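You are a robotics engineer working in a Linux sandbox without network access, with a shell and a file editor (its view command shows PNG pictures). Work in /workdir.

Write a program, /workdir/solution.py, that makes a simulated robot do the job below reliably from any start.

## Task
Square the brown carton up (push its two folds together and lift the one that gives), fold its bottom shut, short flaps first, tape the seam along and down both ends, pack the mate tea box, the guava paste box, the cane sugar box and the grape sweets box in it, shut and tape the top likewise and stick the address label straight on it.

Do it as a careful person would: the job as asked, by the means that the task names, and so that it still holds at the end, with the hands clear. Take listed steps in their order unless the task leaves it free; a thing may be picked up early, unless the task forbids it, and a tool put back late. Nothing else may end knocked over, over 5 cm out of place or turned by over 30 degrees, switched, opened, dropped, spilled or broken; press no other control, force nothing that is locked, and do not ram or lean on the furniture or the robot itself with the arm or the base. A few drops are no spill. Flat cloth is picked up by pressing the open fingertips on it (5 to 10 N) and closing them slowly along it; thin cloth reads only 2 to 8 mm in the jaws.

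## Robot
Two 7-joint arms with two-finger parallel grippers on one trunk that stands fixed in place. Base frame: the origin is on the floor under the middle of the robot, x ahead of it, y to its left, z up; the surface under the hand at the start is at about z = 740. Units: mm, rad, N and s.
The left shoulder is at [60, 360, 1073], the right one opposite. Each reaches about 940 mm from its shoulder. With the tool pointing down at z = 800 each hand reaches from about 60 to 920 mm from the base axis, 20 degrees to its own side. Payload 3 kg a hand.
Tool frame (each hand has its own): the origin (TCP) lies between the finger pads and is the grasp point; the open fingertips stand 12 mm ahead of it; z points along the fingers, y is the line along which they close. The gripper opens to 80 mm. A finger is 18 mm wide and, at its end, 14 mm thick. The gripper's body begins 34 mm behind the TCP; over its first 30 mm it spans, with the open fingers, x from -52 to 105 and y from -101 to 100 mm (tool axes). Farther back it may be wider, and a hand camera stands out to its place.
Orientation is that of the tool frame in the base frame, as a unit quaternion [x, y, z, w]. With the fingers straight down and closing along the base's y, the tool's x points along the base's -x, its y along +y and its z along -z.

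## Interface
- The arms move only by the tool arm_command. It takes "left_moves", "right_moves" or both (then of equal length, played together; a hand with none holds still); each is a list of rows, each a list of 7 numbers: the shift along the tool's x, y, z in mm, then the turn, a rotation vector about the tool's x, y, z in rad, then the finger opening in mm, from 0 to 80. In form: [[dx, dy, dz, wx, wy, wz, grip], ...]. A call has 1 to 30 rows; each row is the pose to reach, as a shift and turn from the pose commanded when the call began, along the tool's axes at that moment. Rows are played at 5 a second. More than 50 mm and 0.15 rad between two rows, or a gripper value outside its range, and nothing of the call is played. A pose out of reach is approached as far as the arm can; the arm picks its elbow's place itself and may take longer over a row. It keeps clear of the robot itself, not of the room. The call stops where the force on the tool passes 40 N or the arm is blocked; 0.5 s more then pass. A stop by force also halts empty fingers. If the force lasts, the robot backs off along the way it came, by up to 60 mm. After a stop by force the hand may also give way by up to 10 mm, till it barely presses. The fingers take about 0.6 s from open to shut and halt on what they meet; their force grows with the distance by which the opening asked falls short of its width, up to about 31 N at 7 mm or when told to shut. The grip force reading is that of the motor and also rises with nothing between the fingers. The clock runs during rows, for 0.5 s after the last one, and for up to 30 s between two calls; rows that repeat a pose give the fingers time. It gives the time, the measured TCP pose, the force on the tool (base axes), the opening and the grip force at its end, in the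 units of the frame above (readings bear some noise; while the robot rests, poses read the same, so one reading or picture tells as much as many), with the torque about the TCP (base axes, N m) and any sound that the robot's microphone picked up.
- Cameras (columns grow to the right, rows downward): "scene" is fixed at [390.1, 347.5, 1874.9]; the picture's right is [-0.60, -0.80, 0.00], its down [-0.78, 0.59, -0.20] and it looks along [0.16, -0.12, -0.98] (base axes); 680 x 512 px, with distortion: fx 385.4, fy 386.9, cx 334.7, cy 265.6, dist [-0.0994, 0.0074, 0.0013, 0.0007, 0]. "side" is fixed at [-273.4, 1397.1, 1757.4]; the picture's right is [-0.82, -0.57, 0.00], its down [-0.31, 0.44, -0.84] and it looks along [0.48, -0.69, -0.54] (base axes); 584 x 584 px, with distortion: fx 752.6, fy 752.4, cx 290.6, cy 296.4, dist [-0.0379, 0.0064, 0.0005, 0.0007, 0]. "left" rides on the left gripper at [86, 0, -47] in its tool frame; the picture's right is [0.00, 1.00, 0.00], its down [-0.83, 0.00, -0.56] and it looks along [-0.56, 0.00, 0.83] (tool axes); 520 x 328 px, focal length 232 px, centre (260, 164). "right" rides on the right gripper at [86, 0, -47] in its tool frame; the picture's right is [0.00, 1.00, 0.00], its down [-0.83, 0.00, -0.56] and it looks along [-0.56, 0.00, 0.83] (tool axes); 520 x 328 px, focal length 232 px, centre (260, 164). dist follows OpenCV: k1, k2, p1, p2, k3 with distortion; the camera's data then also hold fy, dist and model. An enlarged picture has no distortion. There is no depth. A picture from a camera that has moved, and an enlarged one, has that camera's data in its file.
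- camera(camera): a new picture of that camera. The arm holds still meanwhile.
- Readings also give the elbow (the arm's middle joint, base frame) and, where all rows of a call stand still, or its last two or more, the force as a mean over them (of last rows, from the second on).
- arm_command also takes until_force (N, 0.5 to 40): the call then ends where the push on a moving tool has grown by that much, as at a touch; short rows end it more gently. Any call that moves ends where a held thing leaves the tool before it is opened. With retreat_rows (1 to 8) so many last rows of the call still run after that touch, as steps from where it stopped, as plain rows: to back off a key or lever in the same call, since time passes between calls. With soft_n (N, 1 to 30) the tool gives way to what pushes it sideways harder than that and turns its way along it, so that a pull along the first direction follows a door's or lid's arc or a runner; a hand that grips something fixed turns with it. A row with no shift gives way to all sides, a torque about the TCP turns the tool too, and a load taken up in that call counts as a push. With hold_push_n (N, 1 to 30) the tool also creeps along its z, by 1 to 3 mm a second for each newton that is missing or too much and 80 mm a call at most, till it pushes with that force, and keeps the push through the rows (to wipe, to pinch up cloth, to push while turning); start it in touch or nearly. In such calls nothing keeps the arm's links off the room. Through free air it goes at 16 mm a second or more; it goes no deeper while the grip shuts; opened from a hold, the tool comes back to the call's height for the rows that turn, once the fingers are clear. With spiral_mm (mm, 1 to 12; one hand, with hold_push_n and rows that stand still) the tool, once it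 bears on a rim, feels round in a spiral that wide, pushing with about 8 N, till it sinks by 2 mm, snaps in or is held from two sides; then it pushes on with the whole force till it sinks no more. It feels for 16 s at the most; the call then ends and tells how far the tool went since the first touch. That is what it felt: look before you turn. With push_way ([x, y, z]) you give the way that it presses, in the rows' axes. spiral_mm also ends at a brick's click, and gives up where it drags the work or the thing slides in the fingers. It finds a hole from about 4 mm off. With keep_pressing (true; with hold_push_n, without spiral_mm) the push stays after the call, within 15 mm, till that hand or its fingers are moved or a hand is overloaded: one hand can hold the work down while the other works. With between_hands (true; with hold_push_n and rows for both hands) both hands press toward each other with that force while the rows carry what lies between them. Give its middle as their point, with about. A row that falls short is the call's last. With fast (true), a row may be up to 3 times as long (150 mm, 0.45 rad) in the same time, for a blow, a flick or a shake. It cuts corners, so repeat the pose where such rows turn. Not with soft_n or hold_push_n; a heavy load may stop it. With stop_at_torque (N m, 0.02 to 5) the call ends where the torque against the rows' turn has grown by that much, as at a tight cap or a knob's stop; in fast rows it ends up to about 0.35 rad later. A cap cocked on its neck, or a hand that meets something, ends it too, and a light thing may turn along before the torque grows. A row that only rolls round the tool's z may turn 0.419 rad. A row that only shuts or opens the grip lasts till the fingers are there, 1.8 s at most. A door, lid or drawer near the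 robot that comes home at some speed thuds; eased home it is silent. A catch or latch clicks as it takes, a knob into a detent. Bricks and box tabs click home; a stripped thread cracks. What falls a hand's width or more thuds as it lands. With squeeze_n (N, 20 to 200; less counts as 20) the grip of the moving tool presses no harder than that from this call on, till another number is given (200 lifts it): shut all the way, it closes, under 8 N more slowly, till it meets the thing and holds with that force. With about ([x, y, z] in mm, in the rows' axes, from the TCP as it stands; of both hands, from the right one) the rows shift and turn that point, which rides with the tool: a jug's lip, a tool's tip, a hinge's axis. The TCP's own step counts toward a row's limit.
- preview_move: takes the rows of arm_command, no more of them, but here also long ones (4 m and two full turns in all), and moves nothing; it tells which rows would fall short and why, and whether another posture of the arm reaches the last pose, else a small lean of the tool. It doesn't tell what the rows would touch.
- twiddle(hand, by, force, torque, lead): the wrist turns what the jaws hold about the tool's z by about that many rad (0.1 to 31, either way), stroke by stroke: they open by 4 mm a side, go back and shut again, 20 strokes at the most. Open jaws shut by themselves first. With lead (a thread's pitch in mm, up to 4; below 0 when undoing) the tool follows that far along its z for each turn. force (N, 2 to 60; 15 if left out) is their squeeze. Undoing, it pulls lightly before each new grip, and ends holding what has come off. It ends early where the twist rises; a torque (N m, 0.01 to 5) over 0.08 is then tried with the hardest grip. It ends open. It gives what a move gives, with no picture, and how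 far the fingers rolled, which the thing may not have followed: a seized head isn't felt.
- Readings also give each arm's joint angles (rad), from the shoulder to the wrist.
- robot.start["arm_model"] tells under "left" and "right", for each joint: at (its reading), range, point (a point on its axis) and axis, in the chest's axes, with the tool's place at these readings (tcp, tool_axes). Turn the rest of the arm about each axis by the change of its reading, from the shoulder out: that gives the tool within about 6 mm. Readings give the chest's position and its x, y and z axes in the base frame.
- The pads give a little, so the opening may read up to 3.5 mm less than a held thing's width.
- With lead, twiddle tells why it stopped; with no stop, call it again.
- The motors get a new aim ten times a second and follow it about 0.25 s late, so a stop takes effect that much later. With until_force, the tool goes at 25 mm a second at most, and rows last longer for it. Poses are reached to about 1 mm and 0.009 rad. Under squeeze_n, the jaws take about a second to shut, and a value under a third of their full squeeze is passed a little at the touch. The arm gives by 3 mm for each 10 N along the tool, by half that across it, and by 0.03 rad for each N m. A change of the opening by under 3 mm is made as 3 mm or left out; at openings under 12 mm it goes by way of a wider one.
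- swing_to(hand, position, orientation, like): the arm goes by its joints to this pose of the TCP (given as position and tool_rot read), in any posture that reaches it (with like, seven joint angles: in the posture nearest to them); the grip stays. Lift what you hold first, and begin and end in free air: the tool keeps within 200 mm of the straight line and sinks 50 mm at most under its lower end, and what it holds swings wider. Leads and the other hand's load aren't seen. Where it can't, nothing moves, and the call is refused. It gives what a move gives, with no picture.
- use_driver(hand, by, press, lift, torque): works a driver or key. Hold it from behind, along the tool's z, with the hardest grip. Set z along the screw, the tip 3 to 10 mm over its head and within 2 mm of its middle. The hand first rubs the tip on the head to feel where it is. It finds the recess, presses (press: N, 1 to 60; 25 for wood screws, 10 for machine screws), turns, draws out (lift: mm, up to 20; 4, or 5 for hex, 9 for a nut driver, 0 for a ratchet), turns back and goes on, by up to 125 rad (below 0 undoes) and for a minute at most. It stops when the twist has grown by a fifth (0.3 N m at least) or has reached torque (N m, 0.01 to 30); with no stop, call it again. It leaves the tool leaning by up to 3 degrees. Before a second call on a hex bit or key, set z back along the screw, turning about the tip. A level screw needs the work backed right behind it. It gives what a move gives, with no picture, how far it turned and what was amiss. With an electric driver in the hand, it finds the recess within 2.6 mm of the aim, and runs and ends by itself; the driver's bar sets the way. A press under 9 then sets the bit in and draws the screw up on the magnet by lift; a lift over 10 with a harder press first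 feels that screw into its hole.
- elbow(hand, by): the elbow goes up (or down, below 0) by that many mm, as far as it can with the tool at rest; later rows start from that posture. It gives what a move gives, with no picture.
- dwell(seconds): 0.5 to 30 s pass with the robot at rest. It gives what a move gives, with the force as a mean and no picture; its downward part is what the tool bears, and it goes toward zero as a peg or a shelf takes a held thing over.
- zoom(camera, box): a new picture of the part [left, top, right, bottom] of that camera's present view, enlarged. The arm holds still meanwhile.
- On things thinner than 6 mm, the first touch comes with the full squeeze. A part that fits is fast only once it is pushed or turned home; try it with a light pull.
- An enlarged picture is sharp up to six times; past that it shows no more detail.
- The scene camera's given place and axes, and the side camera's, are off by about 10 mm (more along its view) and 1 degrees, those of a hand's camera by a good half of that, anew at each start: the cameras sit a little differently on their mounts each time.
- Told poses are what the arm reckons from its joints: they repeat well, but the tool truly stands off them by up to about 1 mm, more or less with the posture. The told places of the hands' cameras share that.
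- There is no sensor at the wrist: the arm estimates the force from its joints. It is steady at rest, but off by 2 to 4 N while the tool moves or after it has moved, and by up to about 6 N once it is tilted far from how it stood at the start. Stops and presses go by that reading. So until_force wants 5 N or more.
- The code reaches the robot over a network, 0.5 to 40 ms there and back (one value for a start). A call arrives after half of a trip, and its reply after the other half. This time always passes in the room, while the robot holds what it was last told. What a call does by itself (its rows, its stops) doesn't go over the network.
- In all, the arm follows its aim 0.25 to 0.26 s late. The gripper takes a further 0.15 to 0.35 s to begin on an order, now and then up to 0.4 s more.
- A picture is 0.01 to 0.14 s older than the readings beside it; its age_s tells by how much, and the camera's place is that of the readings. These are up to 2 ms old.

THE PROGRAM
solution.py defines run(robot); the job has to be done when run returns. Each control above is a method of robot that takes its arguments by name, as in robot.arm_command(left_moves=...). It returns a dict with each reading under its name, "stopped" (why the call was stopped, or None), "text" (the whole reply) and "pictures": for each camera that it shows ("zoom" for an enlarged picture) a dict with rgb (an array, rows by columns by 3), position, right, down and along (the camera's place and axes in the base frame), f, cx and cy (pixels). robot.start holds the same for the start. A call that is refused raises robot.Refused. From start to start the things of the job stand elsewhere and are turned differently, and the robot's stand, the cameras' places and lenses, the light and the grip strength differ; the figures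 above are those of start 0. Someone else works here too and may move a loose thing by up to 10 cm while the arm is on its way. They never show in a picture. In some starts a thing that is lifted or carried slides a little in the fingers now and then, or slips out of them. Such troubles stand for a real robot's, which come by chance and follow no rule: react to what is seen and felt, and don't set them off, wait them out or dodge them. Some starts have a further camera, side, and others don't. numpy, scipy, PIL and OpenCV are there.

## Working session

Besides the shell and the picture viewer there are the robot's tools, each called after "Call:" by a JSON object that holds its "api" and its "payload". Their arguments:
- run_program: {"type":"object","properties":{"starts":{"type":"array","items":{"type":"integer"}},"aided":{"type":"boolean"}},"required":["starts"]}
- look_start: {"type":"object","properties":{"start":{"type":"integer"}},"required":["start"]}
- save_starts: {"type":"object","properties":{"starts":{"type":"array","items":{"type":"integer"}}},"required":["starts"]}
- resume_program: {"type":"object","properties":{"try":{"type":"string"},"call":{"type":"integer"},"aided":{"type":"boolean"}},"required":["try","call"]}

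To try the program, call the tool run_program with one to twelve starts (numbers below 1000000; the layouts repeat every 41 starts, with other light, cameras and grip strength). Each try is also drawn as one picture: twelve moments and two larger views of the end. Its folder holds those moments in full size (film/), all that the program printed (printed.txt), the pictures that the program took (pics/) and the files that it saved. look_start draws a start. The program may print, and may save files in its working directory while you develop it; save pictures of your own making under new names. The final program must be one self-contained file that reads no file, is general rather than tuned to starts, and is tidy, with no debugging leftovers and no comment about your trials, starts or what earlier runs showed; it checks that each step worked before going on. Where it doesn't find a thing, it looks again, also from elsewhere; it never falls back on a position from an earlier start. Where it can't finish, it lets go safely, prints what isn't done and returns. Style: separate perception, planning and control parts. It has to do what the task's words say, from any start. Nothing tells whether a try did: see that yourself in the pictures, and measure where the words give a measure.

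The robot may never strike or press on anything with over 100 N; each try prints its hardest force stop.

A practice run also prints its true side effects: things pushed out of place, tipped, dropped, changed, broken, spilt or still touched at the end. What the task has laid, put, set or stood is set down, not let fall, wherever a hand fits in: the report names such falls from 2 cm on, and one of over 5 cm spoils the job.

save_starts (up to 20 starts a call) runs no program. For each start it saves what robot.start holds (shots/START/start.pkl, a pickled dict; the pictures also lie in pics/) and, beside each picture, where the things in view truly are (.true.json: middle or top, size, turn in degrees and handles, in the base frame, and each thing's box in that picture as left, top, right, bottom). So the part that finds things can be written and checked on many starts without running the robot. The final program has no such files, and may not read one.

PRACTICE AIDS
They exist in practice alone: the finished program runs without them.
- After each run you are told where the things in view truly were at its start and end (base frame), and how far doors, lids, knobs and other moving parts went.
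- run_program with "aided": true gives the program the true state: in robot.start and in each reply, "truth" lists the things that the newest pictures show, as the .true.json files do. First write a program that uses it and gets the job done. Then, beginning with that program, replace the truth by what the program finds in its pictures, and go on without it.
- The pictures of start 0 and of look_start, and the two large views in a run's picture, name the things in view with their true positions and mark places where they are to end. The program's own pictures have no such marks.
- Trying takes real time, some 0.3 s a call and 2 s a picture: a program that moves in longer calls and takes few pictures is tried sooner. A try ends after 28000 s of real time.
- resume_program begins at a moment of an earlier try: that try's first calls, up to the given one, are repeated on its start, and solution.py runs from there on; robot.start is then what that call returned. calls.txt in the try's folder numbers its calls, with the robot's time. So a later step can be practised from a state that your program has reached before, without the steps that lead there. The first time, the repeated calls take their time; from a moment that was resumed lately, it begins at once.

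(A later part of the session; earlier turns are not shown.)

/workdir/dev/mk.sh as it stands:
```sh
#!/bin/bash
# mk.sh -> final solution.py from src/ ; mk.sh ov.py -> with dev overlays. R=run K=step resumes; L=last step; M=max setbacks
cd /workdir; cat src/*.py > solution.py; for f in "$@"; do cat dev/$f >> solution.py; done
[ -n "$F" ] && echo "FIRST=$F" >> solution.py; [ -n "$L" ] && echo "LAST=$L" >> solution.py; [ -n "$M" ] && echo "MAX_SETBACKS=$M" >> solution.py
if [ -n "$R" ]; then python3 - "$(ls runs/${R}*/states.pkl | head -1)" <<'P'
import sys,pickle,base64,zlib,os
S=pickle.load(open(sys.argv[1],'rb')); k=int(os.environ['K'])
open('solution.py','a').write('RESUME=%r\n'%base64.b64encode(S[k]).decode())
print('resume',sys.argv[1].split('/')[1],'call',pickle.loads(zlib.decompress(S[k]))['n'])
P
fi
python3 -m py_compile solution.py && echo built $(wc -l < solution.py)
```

```bash
cd /workdir; sed -n 301,600p src/60_job.py
```

```text
        self.mover.travel(together([plan.hands(start, 50)] + path[::3] + leaving[1:]), both(plan.OPENING))
        self.eyes.confirm_carton(*HANDS)
        self.outcomes = [plan.goal]
        with on_setback(self.mover.part):
            arms.move(plan.hands(start, 6), speed=80)
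            arms.work(plan.hands(start, -6), speed=15, settle=1)
            arms.work(together(path[:-1]), speed=70, spin=25)
            arms.work(path[-1], speed=20, settle=1)
            arms.work(together(leaving), speed=50)
        expect(not self.eyes.see_carton(plan.goal, self.carton).standing, 'the carton is still upside down')

    def spread(self):
        arms, carton = self.arms, self.carton
        bending = [spreading_poses(carton, angle) for angle in (0, 20, 40, 60, 80, 92)]
        ready = spreading_poses(carton, 0, 10)
        above = {hand: raised(pose, 50) for hand, pose in ready.items()}
        self.mover.travel(together([above] + bending[::2]), both(80))
        self.eyes.confirm_carton(*HANDS)
        self.outcomes = [replace(carton, flaps=(angle, angle, 0, 0)) for angle in (-52, -26)]
        arms.move(ready, speed=50)
        arms.work(together(bending))
        arms.wait(8)
        arms.work(together(bending[:1:-1] + [spreading_poses(carton, 30)]), speed=60)
        expect(max(self.eyes.see_carton(*self.outcomes).flaps[:2]) < -35, 'the flaps do not stay open')

    # ---- the tape

    def tape(self):
        if is_taped(self.eyes.views, self.carton):
            return
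        self.hold_carton(60, 25)
        self.eyes.see_carton(replace(self.carton, flaps=SHUT), hands=['right'])
        with on_setback(self.withdraw_gun):
            self.take_gun()
            self.lay_tape()
        self.put_gun_back()
        self.eyes.see_carton()
        expect(is_taped(self.eyes.views, self.carton), 'the tape does not run along the seam and down both ends')

    def tidy_gun(self):
        """Fetch a gun that has slipped from the hand back to its place."""
        if self.gun_home is not None:
            with on_setback(self.put_gun_back):
                self.take_gun()
            self.put_gun_back()
            self.eyes.see_carton()

    def take_gun(self):
        arms, gun = self.arms, self.eyes.see_thing('gun', 'right')
        grasp = gun_grasp(gun, self.room, self.carton.shape())
        self.mover.travel({'right': [backed(grasp, 45), grasp] + lifting_path(grasp)}, {'right': 50})
        self.eyes.confirm_thing('gun', 'right', 'red', gun_red_shape())
        expect(not arms.move({'right': grasp}, settle=1, until_force=15), 'the fingers do not get round the handle')
        arms.grip({'right': 0}, squeeze_n=200)
        self.gun_home = gun if self.gun_home is None else self.gun_home
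        arms.work({'right': lifting_path(grasp)}, speed=50, spin=15, settle=1)
        expect(arms.holds('right', GUN_HANDLE_WIDTH), 'the tape gun is not in the hand')

    def put_gun_back(self):
        arms = self.arms
        if self.gun_home is None or not arms.holds('right', GUN_HANDLE_WIDTH):
            return
        grasp = gun_grasp(self.gun_home, self.room, self.carton.shape())
        path = lifting_path(grasp)[::-1]
        self.mover.bring('right', 'gun', inverse(GUN_GRIP), [raised(path[0], 70)] + path, self.carton.shape())
        arms.work({'right': path}, speed=50, spin=15)
        arms.move({'right': raised(grasp, -1)}, speed=15, until_force=10)
        arms.grip({'right': 50}, settle=2)
        self.room.things['gun'], self.gun_home = self.gun_home, None
        arms.work({'right': backed(arms.aim['right'], 50)}, speed=80)

    def withdraw_gun(self):
        self.release_carton()
        if self.arms.holds('right', GUN_HANDLE_WIDTH):
            tool = self.arms.aim['right']
            outward = unit((carry(tool @ inverse(GUN_GRIP), GUN_ROLLER) - self.carton.frame[:3, 3]) * (0, 1, 1))
            self.arms.work({'right': [shifted(tool, 20 * outward), shifted(tool, 20 * outward + 60 * Z)]})
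            self.put_gun_back()

    def lay_tape(self):
        """One strip: up the right end, along the seam and down the left end."""
        arms, carton, end = self.arms, self.carton, HALF_LONG
        lift = 0.0

        def poses(*stations):
            return [raised(taping_pose(carton, *station), lift) for station in stations]

        def roll(*stations, speed=30):
            arms.work({'right': poses(*stations)}, speed=speed, spin=30, settle=1)

        self.mover.height = carton.crease + 275
        course = poses((-end - 50, -30, 20), (-end - 20, -45, 32), (-end, 17, 15), (end - 9, 8, -20),
                       (end + 16, 6, -75), (end + 2, -48, -75), (end + 30, 60, -50), (0, 70, -20))
        self.mover.bring('right', 'gun', inverse(GUN_GRIP), course, carton.shape())
        roll((-end - 20, -45, 32), speed=60)
        expect(abs(gun_sag(*self.eyes.look('right'), arms.pose('right'))) < 4, 'the tape gun has turned in the fingers')
        roll((-end - 2, -45, 32), speed=15)
        roll((-end - 1, -35, 32), (-end + 1, -9, 32))
        roll((-end - 13, -7, 32), (-end - 12, 11, 25), (-end - 4, 17, 15), (-end + 8, 17, 5))
        free = arms.force('right')[2]
        roll((-end + 8, 8, 0), speed=15)
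        lift = np.clip((arms.force('right')[2] - free - 16) / 3, -6, 8)
        roll((-end + 70, 8, 5))
        self.release_carton()
        roll((5, 8, -5), (55, 8, -10), (end - 9, 8, -20), speed=35)
        roll((end - 6, 11, -45), (end - 4, 14, -60), (end + 10, 14, -68), (end + 16, 6, -75), (end + 17, -14, -75))
        lift = 0.0
        self.hold_carton(0, 0)
        roll((end + 2, -14, -75), speed=15)
        roll((end + 2, -48, -75))
        roll((end + 18, -48, -72))
        self.release_carton()
        roll((end + 30, -30, -60), (end + 30, 60, -50), speed=80)
        self.mover.go({'right': poses((0, 70, -20))})

    # ---- the boxes

    def pack(self, name):
        """The first box goes to one end of the carton, the others are stacked in its middle."""
        first = name == next(iter(BOXES))
        if not (name in self.lifted and shows_inside(self.eyes.see_inside(), name, self.carton)):
            self.put_in(name, self.take_box(name), first)
        self.room.things.pop(name, None)
        for _ in range(3):
            self.eyes.see_carton()
            views = self.eyes.see_inside()
            expect(shows_inside(views, name, self.carton), f'the {name} is not in the carton')
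            box = find_box_inside(views, name, self.carton, {TABLE + BOARD, self.stack})
            if box is None or not self.rearrange(name, inverse(self.carton.ground) @ box, first):
                break
        if not first and (box is None or abs((inverse(self.carton.ground) @ box)[1, 3]) < 45):
            self.stack += BOXES[name][1][2]

    def roll_for(self, first):
        """A box on the carton's floor is put down by a hand that is rolled toward the first box's end, or from it."""
        return self.first_end * (25 if first else -7 if self.stack < TABLE + 10 else 0)

    def take_box(self, name):
        arms, size = self.arms, BOXES[name][1]
        self.eyes.see_thing(name, 'left')
        path = plan_box_pick(name, self.room, self.carton, self.mover.models['left'])
        grasp = path[1]
        self.mover.travel({'left': path}, {'left': 80}, self.carton.shape())
        self.eyes.confirm_thing(name, 'left', 'other', [block(size)])
        expect(not arms.move({'left': grasp}, settle=1, until_force=15), f'the fingers do not get round the {name}')
        arms.grip({'left': 0}, settle=5, squeeze_n=20)
        with on_setback(arms.grip, {'left': 80}):
            expect(arms.holds('left', size[1]), f'the fingers have missed the {name}')
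        self.lifted.add(name)
        arms.work({'left': raised(grasp, 45)}, speed=60)
        expect(arms.holds('left', size[1]), f'the {name} has not come up with the hand')
        return grasp

    def put_in(self, name, grasp, first):
        arms, size = self.arms, BOXES[name][1]
        in_hand = box_in_hand(self.room.things[name], grasp)
        path = packing_path(self.carton, name, in_hand, self.roll_for(first), self.stack)
        with on_setback(self.put_box_back, name, grasp):
            self.mover.bring('left', name, in_hand, path, self.carton.shape())
            with on_setback(self.mover.retreat, 'left', path):
                arms.move({'left': path[1]})
                self.reach_down(path)
                top = carry(arms.pose('left') @ in_hand, corners(size))[:, 2].max()
                expect(top < self.carton.crease - 5, f'the {name} does not go down into the carton')
        arms.grip({'left': size[1] + 6})
        arms.work({'left': raised(arms.aim['left'], 40)})
        arms.resume_aim('left')
        if first:
            self.nudge(self.first_end)
        self.leave_carton()

    def put_box_back(self, name, grasp):
        if self.arms.holds('left', BOXES[name][1][1]):
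            self.mover.travel({'left': [raised(grasp, 25)]})
            self.arms.move({'left': raised(grasp, -1)}, until_force=8)
            self.arms.grip({'left': 80})

    def reach_down(self, path):
        """Go down into the carton till something is touched; returns whether that was before the last stretch."""
        early = self.arms.move({'left': path[2:4]}, speed=25, spin=18, until_force=8)
        if not early:
            self.arms.move({'left': path[4]}, speed=10, until_force=6)
        return early

    def leave_carton(self):
        self.arms.work({'left': inside_pose(self.carton, 0, max(self.carton.crease, self.arms.aim['left'][2, 3]))})

    def nudge(self, end):
        """Slide a box on the carton's floor from beside the middle to the end."""
        arms, path = self.arms, nudging_path(self.carton, end)
        arms.work({'left': path[0]}, spin=25)
        arms.work({'left': path[1]}, opening={'left': 0}, settle=4)
        if not arms.move({'left': path[2:]}, speed=15, spin=15, until_force=10):
            for opening in (25, 45, 60, 70, 40):
                arms.grip({'left': opening}, settle=0)

    def rearrange(self, name, box, first):
        """Slide a box, given in the carton's frame, to where the short flaps pass it; False if it can stay."""
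        arms, size, y = self.arms, BOXES[name][1], box[1, 3]
        reach = np.abs(carry(box, corners(size))[:, 1])
        alone = self.stack < TABLE + 10 and (first or y * self.first_end < 0)
        if first and abs(y) > 28:
            self.first_end = int(np.sign(y))
        if reach.min() > 42 or not first and reach.max() < 39 or abs(y) > 45 and not alone:
            return False
        path = reaching_path(self.carton, np.clip(y, -20, 20), box[2, 3] + size[2] / 2 - 5)
        self.mover.travel({'left': path}, {'left': 72}, self.carton.shape())
        arms.move({'left': path[1]})
        if alone and abs(y) > 28:
            self.nudge(int(np.sign(y)))
        elif not self.reach_down(path):
            arms.work({'left': inside_pose(self.carton, self.roll_for(first), path[-1][2, 3])}, speed=15, spin=10)
            arms.grip({'left': size[1] + 2 + 8 * first})
            arms.grip({'left': size[1] + 10}, settle=0)
            arms.work({'left': raised(arms.aim['left'], 40)})
            if first:
                self.nudge(self.first_end)
        self.leave_carton()
        return True

    # ---- the label

    def label(self):
        if find_label_on(self.eyes.views, self.carton) is None:
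            if self.label_side is None:
                self.peel_label()
            self.lay_label()
        self.press_label()
        askew = abs(wrap(yaw_of(self.see_label()) - yaw_of(self.carton.ground), 90))
        if askew > 8:
            print(f'The label is stuck on {askew:.0f} degrees askew.')

    def see_label(self):
        self.eyes.see_carton()
        label = find_label_on(self.eyes.views, self.carton)
        expect(label is not None, 'the label is not on the carton')
        return label

    def peel_label(self):
        arms, label = self.arms, self.eyes.see_thing('label', 'right')
        side = max((1, -1), key=lambda side: self.mover.models['right'].best_track(
            peeling_path(label, side) + laying_path(self.carton, side), self.room)[0])
        path = peeling_path(label, side)
        self.mover.park('left')
        self.mover.travel({'right': path + laying_path(self.carton, side)}, {'right': LABEL_OPENING})
        self.eyes.confirm_thing('label', 'right', 'white', [block(LABEL)])
        with on_setback(self.mover.retreat, 'right', path[:4]):
            arms.move({'right': path[1]})
            arms.work({'right': path[2:4]}, speed=25, settle=1)
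        arms.grip({'right': 0}, settle=4)
        self.label_side = side
        arms.work({'right': path[4:]}, speed=35)

    def lay_label(self):
        arms, path = self.arms, laying_path(self.carton, self.label_side)
        self.mover.travel({'right': path})
        self.hold_carton(90, 38)
        with on_setback(self.mover.retreat, 'right', path[:3]):
            arms.move({'right': path[1:3]}, speed=100, settle=5)
        self.label_side = None
        with suppress(Setback):
            arms.work({'right': path[3:]}, speed=25, settle=1)
        arms.grip({'right': 20})
        arms.work({'right': shifted(arms.aim['right'], self.carton.ground[:3, :3] @ (0, -45, 0))}, speed=25)
        arms.work({'right': raised(arms.aim['right'], 50)}, speed=60)
        self.release_carton()

    def press_label(self):
        label = self.see_label()
        presses = [fingertips(turn(Z, yaw_of(self.carton.ground)) @ pointing_down(-90), point)
                   for point in carry(label, grid((-38, 0, 38), [0], [0]))]
        self.mover.park('left')
        self.mover.travel({'right': [raised(presses[0], 30)]}, {'right': 20})
        for press in presses:
            self.arms.work({'right': [raised(press, 15), raised(press, -3), raised(press, 15)]}, speed=25)


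def run(robot):
    job = Job(robot)
    steps = job.steps()
    for index, (name, step) in enumerate(steps):
        if not job.attempt(name, step):
            print('Not done:', ', '.join(name for name, _ in steps[index:]))
            return
    with suppress(Setback):
        job.mover.park(*HANDS)
    print('Done.')
```

```bash
cd /workdir; M=4 dev/mk.sh ov.py; cat dev/lg.sh dev/lq.sh
```

```text
built 2179
#!/bin/bash
# lg.sh run [from-step [to-step]] : the dev log, without camera lines
d=/workdir/runs/$1; [ -d $d ] || d=$(ls -d /workdir/runs/$1* | head -1); awk -v a=${2:-0} -v b=${3:-${2:-99}} '/^== /{k=$2} k>=a&&k<=b' $d/log.txt | grep -v ' cam ' | sed 's/  */ /g; s/\[ /[/g; s/ \]/]/g' | { [ -n "$Q" ] && cat || sed 's/ q\[[^]]*\]//g'; } | cut -c1-${W:-230}
#!/bin/bash
/workdir/dev/lg.sh "$@" | grep -v "^#.*\(travel\|rise\) [LR]" | sed 's/bb=90 //; s/fb=90 //; s/[lr]b=9[0-2] *//g; s/_run_code.//; s/ t90 w9[01]//' | cut -c1-${W:-190}
```

Call:
{"api": "run_program", "payload": {"starts": [1,2,6,7,13,26], "aided": true}}

```text
start 1: the program ran to its end; ended at 481 s after 324 calls; force stops 0; side effects: none; picture: runs/062_start1/film.png
truly, at the start (base frame, mm): brown carton middle [675.0, 155.0, 742.0], turned -90.0 degrees; mate tea box middle [690.0, 358.0, 759.0], turned -88.0 degrees; brown carton inside top [620.0, 155.0, 818.0], turned -90.0 degrees; guava paste box middle [553.0, 328.0, 757.0], turned 98.0 degrees; cane sugar box middle [814.0, 371.0, 755.0], turned 86.0 degrees; grape sweets box middle [752.0, 499.0, 756.0], turned 83.0 degrees; address label middle [665.0, -370.0, 815.0], turned -90.0 degrees; brown carton left bottom flap middle [580.0, 190.0, 748.0], turned to 0.0 degrees (shut 90.0, open 0.0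); red tape gun middle [714.0, -218.0, 769.0], turned 5.0 degrees; table football ball middle [657.0, 554.0, 763.0], turned -176.0 degrees; brown carton back wall middle [675.0, 5.0, 751.0], turned to 178.0 degrees (shut 90.0, open 0.0); brown carton front bottom flap middle [576.0, 155.0, 742.0], turned to 0.0 degrees (shut 90.0, open 0.0); brown carton back bottom flap middle [576.0, 5.0, 751.0], turned to 0.0 degrees (shut 90.0, open 0.0); brown carton left wall middle [675.0, 190.0, 748.0], turned to 2.0 degrees (shut 90.0, open 0.0); small wooden dish middle [660.0, 560.0, 754.0], turned -90.0 degrees; brown carton back top flap middle [774.0, 5.0, 751.0], turned to 0.0 degrees (shut 90.0, open 0.0)
truly, at the end (base frame, mm): brown carton middle [665.0, 26.0, 802.0], turned -89.0 degrees; mate tea box middle [576.0, -56.0, 766.0], turned -180.0 degrees; brown carton inside top [588.0, 25.0, 748.0], turned -89.0 degrees; guava paste box middle [553.0, 328.0, 757.0], turned 98.0 degrees; cane sugar box middle [814.0, 371.0, 755.0], turned 86.0 degrees; grape sweets box middle [752.0, 499.0, 756.0], turned 83.0 degrees; address label middle [665.0, -370.0, 815.0], turned -90.0 degrees; brown carton right top flap middle [590.0, -86.0, 897.0], turned to 0.0 degrees (shut 90.0, open 0.0); brown carton front top flap middle [695.0, 27.0, 886.0], turned to -53.3 degrees (shut 90.0, open 0.0); brown carton back top flap middle [480.0, 25.0, 885.0], turned to -54.5 degrees (shut 90.0, open 0.0); brown carton left top flap middle [586.0, 138.0, 897.0], turned to 0.0 degrees (shut 90.0, open 0.0); brown carton right wall middle [590.0, -86.0, 802.0], turned to 90.7 degrees (shut 90.0, open 0.0); brown carton back wall middle [511.0, 25.0, 802.0], turned to 89.3 degrees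 (shut 90.0, open 0.0); brown carton left wall middle [586.0, 138.0, 802.0], turned to 90.7 degrees (shut 90.0, open 0.0); label feeder middle [691.0, -370.0, 777.0], turned -90.0 degrees; brown carton right bottom flap middle [590.0, -48.0, 746.0], turned to 90.0 degrees (shut 90.0, open 0.0)
truly, parts that move: brown carton left bottom flap turns from 90 (shut) to 0 (open) degrees: 0 at the start, 0 to 153.4 on the way, 90.1 at the end; brown carton back wall turns from 90 (shut) to 0 (open) degrees: 178 at the start, 45 to 178 on the way, 89.3 at the end; brown carton front bottom flap turns from 90 (shut) to 0 (open) degrees: 0 at the start, 0 to 90.5 on the way, 90.3 at the end; brown carton back bottom flap turns from 90 (shut) to 0 (open) degrees: 0 at the start, -2.4 to 90.4 on the way, 90.3 at the end; brown carton left wall turns from 90 (shut) to 0 (open) degrees: 2 at the start, 2 to 135 on the way, 90.7 at the end; brown carton back top flap turns from 90 (shut) to 0 (open) degrees: 0 at the start, -93.1 to 1.4 on the way, -54.5 at the end; brown carton left top flap turns from 90 (shut) to 0 (open) degrees: 0 at the start, 0 to 0 on the way, 0 at the end; brown carton front top flap turns from 90 (shut) to 0 (open) degrees: 0 at the start, -91.6 to 1.7 on the way, -53.3 at the end
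taping the bottom: the right arm finds no way to its work
taping the bottom: the carton is not to be seen
putting the tape gun back: the gun is not to be seen
packing the mate tea box: the mate tea box is not in the carton

start 2: the program ran to its end; ended at 495 s after 305 calls; force stops 0; side effects: none; picture: runs/062_start2/film.png
truly, at the start (base frame, mm): brown carton middle [546.0, 50.0, 742.0], turned -70.0 degrees; mate tea box middle [521.0, 257.0, 759.0], turned 76.0 degrees; brown carton inside top [495.0, 32.0, 818.0], turned -70.0 degrees; guava paste box middle [468.0, 381.0, 757.0], turned 89.0 degrees; cane sugar box middle [662.0, 257.0, 755.0], turned 26.0 degrees; grape sweets box middle [792.0, 287.0, 756.0], turned 25.0 degrees; address label middle [655.0, -551.0, 815.0], turned -111.0 degrees; brown carton right wall middle [610.0, -123.0, 744.0], turned to 2.0 degrees (shut 90.0, open 0.0); brown carton back wall middle [598.0, -90.0, 751.0], turned to 178.0 degrees (shut 90.0, open 0.0); brown carton right top flap middle [699.0, -90.0, 744.0], turned to -0.0 degrees (shut 90.0, open 0.0); brown carton back top flap middle [691.0, -56.0, 751.0], turned to 0.0 degrees (shut 90.0, open 0.0); brown carton right bottom flap middle [521.0, -156.0, 744.0], turned to -0.0 degrees (shut 90.0, open 0.0); brown carton back bottom flap middle [505.0, -124.0, 751.0], turned to 0.0 degrees (shut 90.0, open 0.0); red tape gun middle [672.0, -363.0, 769.0], turned 14.0 degrees; table football ball middle [609.0, 420.0, 763.0], turned -143.0 degrees; brown carton left wall middle [534.0, 83.0, 748.0], turned to 2.0 degrees (shut 90.0, open 0.0)
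truly, at the end (base frame, mm): brown carton middle [593.0, 13.0, 895.0], turned -91.0 degrees; mate tea box middle [521.0, 257.0, 759.0], turned 76.0 degrees; brown carton inside top [647.0, 11.0, 819.0], turned -91.0 degrees; guava paste box middle [468.0, 381.0, 757.0], turned 89.0 degrees; cane sugar box middle [662.0, 257.0, 755.0], turned 26.0 degrees; grape sweets box middle [792.0, 287.0, 756.0], turned 25.0 degrees; address label middle [655.0, -551.0, 815.0], turned -111.0 degrees; brown carton front top flap middle [494.0, 15.0, 895.0], turned to 0.1 degrees (shut 90.0, open 0.0); brown carton left top flap middle [500.0, 124.0, 818.0], turned to -0.0 degrees (shut 90.0, open 0.0); brown carton right top flap middle [495.0, -100.0, 819.0], turned to 0.0 degrees (shut 90.0, open 0.0); brown carton back top flap middle [494.0, 9.0, 743.0], turned to 1.2 degrees (shut 90.0, open 0.0); brown carton left wall middle [595.0, 121.0, 818.0], turned to 87.4 degrees (shut 90.0, open 0.0); brown carton right wall middle [590.0, -102.0, 818.0], turned to 87.4 degrees (shut 90.0, open 0.0); brown carton back wall middle [593.0, 6.0, 742.0], turned to 92.6 degrees (shut 90.0, open 0.0); brown carton front bottom flap middle [653.0, 11.0, 857.0], turned to 90.3 degrees (shut 90.0, open 0.0); brown carton left bottom flap middle [651.0, 82.0, 820.0], turned to 90.0 degrees (shut 90.0, open 0.0)
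truly, parts that move: brown carton right wall turns from 90 (shut) to 0 (open) degrees: 2 at the start, 2 to 135 on the way, 87.4 at the end; brown carton back wall turns from 90 (shut) to 0 (open) degrees: 178 at the start, 45 to 178 on the way, 92.6 at the end; brown carton right top flap turns from 90 (shut) to 0 (open) degrees: -0 at the start, -0 to -0 on the way, 0 at the end; brown carton back top flap turns from 90 (shut) to 0 (open) degrees: 0 at the start, 0 to 1.4 on the way, 1.2 at the end; brown carton right bottom flap turns from 90 (shut) to 0 (open) degrees: -0 at the start, -0 to 154.7 on the way, 92.1 at the end; brown carton back bottom flap turns from 90 (shut) to 0 (open) degrees: 0 at the start, -2.5 to 90.6 on the way, 90.3 at the end; brown carton left wall turns from 90 (shut) to 0 (open) degrees: 2 at the start, 2 to 135 on the way, 87.4 at the end; brown carton left top flap turns from 90 (shut) to 0 (open) degrees: 0 at the start, 0 to 0 on the way, -0 at the end
standing the carton on its top: the carton seems to have been moved
taping the bottom: the tape does not run along the seam and down both ends
taping the bottom: stopped in row 6 (right hand): the held thing left the tool; the commanded pose is now the measured one
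standing the carton on its bottom: the carton seems to have been moved

start 6: the program ran to its end; ended at 350 s after 262 calls; force stops 0; side effects: parcel back bottom is still touched; parcel front bottom is still touched; parcel gun is still touched; picture: runs/062_start6/film.png
truly, at the start (base frame, mm): brown carton middle [681.0, 109.0, 742.0], turned -80.0 degrees; mate tea box middle [640.0, 297.0, 759.0], turned 6.0 degrees; brown carton inside top [628.0, 99.0, 818.0], turned -80.0 degrees; guava paste box middle [625.0, 382.0, 757.0], turned -13.0 degrees; cane sugar box middle [903.0, 257.0, 755.0], turned 90.0 degrees; grape sweets box middle [775.0, 323.0, 756.0], turned 1.0 degrees; address label middle [610.0, -445.0, 815.0], turned -93.0 degrees; brown carton back bottom flap middle [611.0, -56.0, 751.0], turned to 0.0 degrees (shut 90.0, open 0.0); red tape gun middle [730.0, -246.0, 769.0], turned 2.0 degrees; brown carton back wall middle [708.0, -38.0, 751.0], turned to 178.0 degrees (shut 90.0, open 0.0); brown carton back top flap middle [806.0, -20.0, 751.0], turned to 0.0 degrees (shut 90.0, open 0.0); brown carton left bottom flap middle [582.0, 126.0, 748.0], turned to 0.0 degrees (shut 90.0, open 0.0); label feeder middle [636.0, -446.0, 777.0], turned -93.0 degrees; brown carton front bottom flap middle [584.0, 91.0, 742.0], turned to 0.0 degrees (shut 90.0, open 0.0); brown carton left wall middle [675.0, 144.0, 748.0], turned to 2.0 degrees (shut 90.0, open 0.0); table football ball middle [631.0, 518.0, 763.0], turned 177.0 degrees
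truly, at the end (base frame, mm): brown carton middle [563.0, 16.0, 876.0], turned -91.0 degrees; mate tea box middle [640.0, 297.0, 759.0], turned 6.0 degrees; brown carton inside top [640.0, 14.0, 931.0], turned -91.0 degrees; guava paste box middle [625.0, 382.0, 757.0], turned -13.0 degrees; cane sugar box middle [903.0, 257.0, 755.0], turned 90.0 degrees; grape sweets box middle [775.0, 323.0, 756.0], turned 1.0 degrees; address label middle [610.0, -445.0, 815.0], turned -93.0 degrees; brown carton left bottom flap middle [642.0, 88.0, 933.0], turned to 90.9 degrees (shut 90.0, open 0.0); red tape gun middle [544.0, -62.0, 1170.0], turned 89.0 degrees; brown carton back bottom flap middle [679.0, 14.0, 937.0], turned to 90.4 degrees (shut 90.0, open 0.0); brown carton front bottom flap middle [601.0, 15.0, 937.0], turned to 90.4 degrees (shut 90.0, open 0.0); brown carton left wall middle [643.0, 126.0, 876.0], turned to 90.6 degrees (shut 90.0, open 0.0); brown carton back wall middle [717.0, 13.0, 876.0], turned to 89.4 degrees (shut 90.0, open 0.0); brown carton left top flap middle [643.0, 126.0, 782.0], turned to 0.0 degrees (shut 90.0, open 0.0); brown carton back top flap middle [716.0, 13.0, 778.0], turned to 1.8 degrees (shut 90.0, open 0.0); brown carton front top flap middle [563.0, 16.0, 778.0], turned to -0.4 degrees (shut 90.0, open 0.0)
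truly, parts that move: brown carton back bottom flap turns from 90 (shut) to 0 (open) degrees: 0 at the start, -2.5 to 90.4 on the way, 90.4 at the end; brown carton back wall turns from 90 (shut) to 0 (open) degrees: 178 at the start, 45 to 178 on the way, 89.4 at the end; brown carton back top flap turns from 90 (shut) to 0 (open) degrees: 0 at the start, 0 to 2.5 on the way, 1.8 at the end; brown carton left bottom flap turns from 90 (shut) to 0 (open) degrees: 0 at the start, 0 to 150.4 on the way, 90.9 at the end; brown carton front bottom flap turns from 90 (shut) to 0 (open) degrees: 0 at the start, -1.1 to 90.4 on the way, 90.4 at the end; brown carton left wall turns from 90 (shut) to 0 (open) degrees: 2 at the start, 2 to 135 on the way, 90.6 at the end; brown carton left top flap turns from 90 (shut) to 0 (open) degrees: 0 at the start, 0 to 0 on the way, 0 at the end; brown carton right bottom flap turns from 90 (shut) to 0 (open) degrees: -0 at the start, -0 to 150.9 on the way, 91.2 at the end
taping the bottom: the right arm finds no way to its work
taping the bottom: the carton is not to be seen
taping the bottom: the carton is not to be seen
taping the bottom: the carton is not to be seen

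start 7: the program ran to its end; ended at 657 s after 412 calls; force stops 0; side effects: none; picture: runs/062_start7/film.png
truly, at the start (base frame, mm): brown carton middle [630.0, -12.0, 742.0], turned -97.0 degrees; mate tea box middle [542.0, 169.0, 759.0], turned 5.0 degrees; brown carton inside top [575.0, -6.0, 818.0], turned -97.0 degrees; guava paste box middle [536.0, 276.0, 757.0], turned 3.0 degrees; cane sugar box middle [726.0, 164.0, 755.0], turned 163.0 degrees; grape sweets box middle [679.0, 282.0, 756.0], turned 137.0 degrees; address label middle [679.0, -529.0, 815.0], turned -102.0 degrees; brown carton back bottom flap middle [514.0, -150.0, 751.0], turned to 0.0 degrees (shut 90.0, open 0.0); table football ball middle [507.0, 415.0, 763.0], turned -175.0 degrees; brown carton back wall middle [612.0, -161.0, 751.0], turned to 178.0 degrees (shut 90.0, open 0.0); small wooden dish middle [511.0, 421.0, 754.0], turned -89.0 degrees; brown carton front bottom flap middle [531.0, -1.0, 742.0], turned to 0.0 degrees (shut 90.0, open 0.0); brown carton left bottom flap middle [539.0, 34.0, 748.0], turned to 0.0 degrees (shut 90.0, open 0.0); brown carton left wall middle [634.0, 22.0, 748.0], turned to 2.0 degrees (shut 90.0, open 0.0); brown carton back top flap middle [710.0, -173.0, 751.0], turned to 0.0 degrees (shut 90.0, open 0.0); red tape gun middle [602.0, -353.0, 769.0], turned 6.0 degrees
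truly, at the end (base frame, mm): brown carton middle [651.0, -93.0, 802.0], turned -100.0 degrees; mate tea box middle [543.0, 170.0, 759.0], turned 4.0 degrees; brown carton inside top [576.0, -80.0, 748.0], turned -100.0 degrees; guava paste box middle [536.0, 276.0, 757.0], turned 3.0 degrees; cane sugar box middle [726.0, 164.0, 755.0], turned 163.0 degrees; grape sweets box middle [679.0, 282.0, 756.0], turned 137.0 degrees; address label middle [679.0, -529.0, 815.0], turned -102.0 degrees; brown carton left wall middle [596.0, 32.0, 802.0], turned to 91.0 degrees (shut 90.0, open 0.0); brown carton left top flap middle [596.0, 32.0, 897.0], turned to 0.0 degrees (shut 90.0, open 0.0); brown carton left bottom flap middle [588.0, -6.0, 746.0], turned to 90.0 degrees (shut 90.0, open 0.0); brown carton back wall middle [500.0, -63.0, 802.0], turned to 89.0 degrees (shut 90.0, open 0.0); brown carton right top flap middle [555.0, -188.0, 897.0], turned to -0.0 degrees (shut 90.0, open 0.0); brown carton back top flap middle [470.0, -57.0, 885.0], turned to -54.1 degrees (shut 90.0, open 0.0); brown carton back bottom flap middle [538.0, -70.0, 742.0], turned to 90.3 degrees (shut 90.0, open 0.0); table football ball middle [507.0, 415.0, 763.0], turned -175.0 degrees; small wooden dish middle [511.0, 421.0, 754.0], turned -89.0 degrees
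truly, parts that move: brown carton back bottom flap turns from 90 (shut) to 0 (open) degrees: 0 at the start, -2.4 to 90.3 on the way, 90.3 at the end; brown carton back wall turns from 90 (shut) to 0 (open) degrees: 178 at the start, 45 to 178 on the way, 89 at the end; brown carton front bottom flap turns from 90 (shut) to 0 (open) degrees: 0 at the start, -0.8 to 90.4 on the way, 90.3 at the end; brown carton left bottom flap turns from 90 (shut) to 0 (open) degrees: 0 at the start, 0 to 151.9 on the way, 90 at the end; brown carton left wall turns from 90 (shut) to 0 (open) degrees: 2 at the start, 2 to 135 on the way, 91 at the end; brown carton back top flap turns from 90 (shut) to 0 (open) degrees: 0 at the start, -92.6 to 1.7 on the way, -54.1 at the end; brown carton left top flap turns from 90 (shut) to 0 (open) degrees: 0 at the start, 0 to 0 on the way, 0 at the end; brown carton front top flap turns from 90 (shut) to 0 (open) degrees: 0 at the start, -91.2 to 1.4 on the way, -53.3 at the end
taping the bottom: the tape does not run along the seam and down both ends
taping the bottom: the tape does not run along the seam and down both ends
opening the top: the right hand fell short of its aim
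packing the mate tea box: stopped in row 4 (left hand): the held thing left the tool; the commanded pose is now the measured one

start 13: the program crashed; ended at 433 s after 266 calls; force stops 2, the hardest at 46 N; side effects: none; picture: runs/062_start13/film.png
truly, at the start (base frame, mm): brown carton middle [534.0, 14.0, 742.0], turned -69.0 degrees; mate tea box middle [472.0, 246.0, 759.0], turned 4.0 degrees; brown carton inside top [483.0, -6.0, 818.0], turned -69.0 degrees; guava paste box middle [484.0, 345.0, 757.0], turned 171.0 degrees; cane sugar box middle [695.0, 238.0, 755.0], turned 118.0 degrees; grape sweets box middle [594.0, 227.0, 756.0], turned -66.0 degrees; address label middle [658.0, -493.0, 815.0], turned -118.0 degrees; red tape gun middle [661.0, -323.0, 769.0], turned 8.0 degrees; brown carton back wall middle [588.0, -126.0, 751.0], turned to 178.0 degrees (shut 90.0, open 0.0); brown carton back bottom flap middle [495.0, -161.0, 751.0], turned to 0.0 degrees (shut 90.0, open 0.0); brown carton back top flap middle [680.0, -91.0, 751.0], turned to 0.0 degrees (shut 90.0, open 0.0); label feeder middle [680.0, -505.0, 777.0], turned -118.0 degrees; table football ball middle [491.0, 480.0, 763.0], turned -155.0 degrees; small wooden dish middle [492.0, 486.0, 754.0], turned -69.0 degrees; brown carton front bottom flap middle [442.0, -21.0, 742.0], turned to 0.0 degrees (shut 90.0, open 0.0); brown carton left top flap middle [610.0, 81.0, 748.0], turned to 0.0 degrees (shut 90.0, open 0.0)
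truly, at the end (base frame, mm): brown carton middle [653.0, -3.0, 802.0], turned -91.0 degrees; mate tea box middle [567.0, -81.0, 767.0], turned 176.0 degrees; brown carton inside top [577.0, -2.0, 748.0], turned -91.0 degrees; guava paste box middle [484.0, 345.0, 757.0], turned 171.0 degrees; cane sugar box middle [695.0, 238.0, 755.0], turned 118.0 degrees; grape sweets box middle [594.0, 227.0, 756.0], turned -66.0 degrees; address label middle [658.0, -493.0, 815.0], turned -118.0 degrees; brown carton right top flap middle [575.0, -113.0, 897.0], turned to 0.0 degrees (shut 90.0, open 0.0); brown carton front top flap middle [684.0, -4.0, 885.0], turned to -54.1 degrees (shut 90.0, open 0.0); brown carton back top flap middle [469.0, 1.0, 885.0], turned to -54.7 degrees (shut 90.0, open 0.0); brown carton left top flap middle [579.0, 110.0, 897.0], turned to 0.0 degrees (shut 90.0, open 0.0); brown carton right wall middle [574.0, -113.0, 802.0], turned to 90.0 degrees (shut 90.0, open 0.0); brown carton back wall middle [500.0, 0.0, 802.0], turned to 90.0 degrees (shut 90.0, open 0.0); brown carton left wall middle [579.0, 110.0, 802.0], turned to 90.0 degrees (shut 90.0, open 0.0); brown carton right bottom flap middle [575.0, -75.0, 746.0], turned to 91.0 degrees (shut 90.0, open 0.0); red tape gun middle [665.0, -329.0, 769.0], turned 8.0 degrees
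truly, parts that move: brown carton back wall turns from 90 (shut) to 0 (open) degrees: 178 at the start, 45 to 178 on the way, 90 at the end; brown carton back bottom flap turns from 90 (shut) to 0 (open) degrees: 0 at the start, -7.7 to 90.5 on the way, 90.4 at the end; brown carton back top flap turns from 90 (shut) to 0 (open) degrees: 0 at the start, -93.4 to 1.6 on the way, -54.7 at the end; brown carton front bottom flap turns from 90 (shut) to 0 (open) degrees: 0 at the start, -7.6 to 90.6 on the way, 90.4 at the end; brown carton left top flap turns from 90 (shut) to 0 (open) degrees: 0 at the start, 0 to 0 on the way, 0 at the end; brown carton right bottom flap turns from 90 (shut) to 0 (open) degrees: -0 at the start, -0 to 160.2 on the way, 91 at the end; brown carton right wall turns from 90 (shut) to 0 (open) degrees: 2 at the start, 2 to 135 on the way, 90 at the end; brown carton left wall turns from 90 (shut) to 0 (open) degrees: 2 at the start, 2 to 135 on the way, 90 at the end
packing the mate tea box: the mate tea box is not in the carton
Traceback (most recent call last):
  File "solution.py", line 2174, in run
    try: _run(robot)
         ~~~~^^^^^^^
  File "solution.py", line 2045, in run
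    if not job.attempt(name, step):
           ~~~~~~~~~~~^^^^^^^^^^^^
  File "solution.py", line 1617, in attempt
    step()
    ~~~~^^
  File "solution.py", line 2158, in wrapped
    try: return step()
                ~~~~^^
  File "solution.py", line 1885, in pack
    self.put_in(name, self.take_box(name), first)
                      ~~~~~~~~~~~~~^^^^^^
  File "solution.py", line 1903, in take_box
    self.eyes.see_thing(name, 'left')
    ~~~~~~~~~~~~~~~~~~~^^^^^^^^^^^^^^
  File "solution.py", line 1548, in see_thing
    last = self.room.things[name]
           ~~~~~~~~~~~~~~~~^^^^^^
KeyError: 'mate tea box'

start 26: the program ran to its end; ended at 351 s after 252 calls; force stops 0; side effects: parcel back bottom is still touched; parcel front bottom is still touched; parcel gun is still touched; picture: runs/062_start26/film.png
truly, at the start (base frame, mm): brown carton middle [672.0, 179.0, 742.0], turned -87.0 degrees; mate tea box middle [607.0, 358.0, 759.0], turned -169.0 degrees; brown carton inside top [617.0, 176.0, 818.0], turned -87.0 degrees; guava paste box middle [649.0, 453.0, 757.0], turned 163.0 degrees; cane sugar box middle [758.0, 339.0, 755.0], turned -6.0 degrees; grape sweets box middle [854.0, 493.0, 756.0], turned -62.0 degrees; address label middle [770.0, -413.0, 815.0], turned -73.0 degrees; brown carton left bottom flap middle [575.0, 208.0, 748.0], turned to 0.0 degrees (shut 90.0, open 0.0); brown carton right bottom flap middle [588.0, -11.0, 744.0], turned to -0.0 degrees (shut 90.0, open 0.0); brown carton back bottom flap middle [582.0, 23.0, 751.0], turned to 0.0 degrees (shut 90.0, open 0.0); table football ball middle [722.0, 569.0, 763.0], turned 166.0 degrees; brown carton left wall middle [670.0, 214.0, 748.0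], turned to 2.0 degrees (shut 90.0, open 0.0); small wooden dish middle [726.0, 574.0, 754.0], turned -107.0 degrees; brown carton front bottom flap middle [573.0, 173.0, 742.0], turned to 0.0 degrees (shut 90.0, open 0.0); brown carton right wall middle [683.0, -6.0, 744.0], turned to 2.0 degrees (shut 90.0, open 0.0); brown carton back wall middle [681.0, 29.0, 751.0], turned to 178.0 degrees (shut 90.0, open 0.0)
truly, at the end (base frame, mm): brown carton middle [582.0, 57.0, 876.0], turned -86.0 degrees; mate tea box middle [607.0, 358.0, 759.0], turned -169.0 degrees; brown carton inside top [659.0, 62.0, 931.0], turned -86.0 degrees; guava paste box middle [649.0, 453.0, 757.0], turned 163.0 degrees; cane sugar box middle [758.0, 339.0, 755.0], turned -6.0 degrees; grape sweets box middle [854.0, 493.0, 756.0], turned -62.0 degrees; address label middle [770.0, -413.0, 815.0], turned -73.0 degrees; brown carton left bottom flap middle [654.0, 136.0, 932.0], turned to 92.2 degrees (shut 90.0, open 0.0); red tape gun middle [563.0, -17.0, 1169.0], turned 89.0 degrees; brown carton front bottom flap middle [621.0, 60.0, 937.0], turned to 90.4 degrees (shut 90.0, open 0.0); brown carton back bottom flap middle [698.0, 64.0, 937.0], turned to 90.4 degrees (shut 90.0, open 0.0); brown carton left wall middle [652.0, 174.0, 876.0], turned to 89.8 degrees (shut 90.0, open 0.0); brown carton back wall middle [736.0, 67.0, 876.0], turned to 90.2 degrees (shut 90.0, open 0.0); brown carton right bottom flap middle [664.0, -11.0, 932.0], turned to 92.1 degrees (shut 90.0, open 0.0); brown carton left top flap middle [652.0, 174.0, 781.0], turned to 0.0 degrees (shut 90.0, open 0.0); brown carton right wall middle [667.0, -49.0, 876.0], turned to 89.8 degrees (shut 90.0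, open 0.0)
truly, parts that move: brown carton left bottom flap turns from 90 (shut) to 0 (open) degrees: 0 at the start, 0 to 151 on the way, 92.2 at the end; brown carton right bottom flap turns from 90 (shut) to 0 (open) degrees: -0 at the start, -0 to 152.3 on the way, 92.1 at the end; brown carton back bottom flap turns from 90 (shut) to 0 (open) degrees: 0 at the start, -2.5 to 90.4 on the way, 90.4 at the end; brown carton left wall turns from 90 (shut) to 0 (open) degrees: 2 at the start, 2 to 135 on the way, 89.8 at the end; brown carton front bottom flap turns from 90 (shut) to 0 (open) degrees: 0 at the start, 0 to 90.5 on the way, 90.4 at the end; brown carton right wall turns from 90 (shut) to 0 (open) degrees: 2 at the start, 2 to 135 on the way, 89.8 at the end; brown carton back wall turns from 90 (shut) to 0 (open) degrees: 178 at the start, 45 to 178 on the way, 90.2 at the end; brown carton left top flap turns from 90 (shut) to 0 (open) degrees: 0 at the start, 0 to 0 on the way, 0 at the end
taping the bottom: the right arm finds no way to its work
taping the bottom: the carton is not to be seen
taping the bottom: the carton is not to be seen
taping the bottom: the carton is not to be seen
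```

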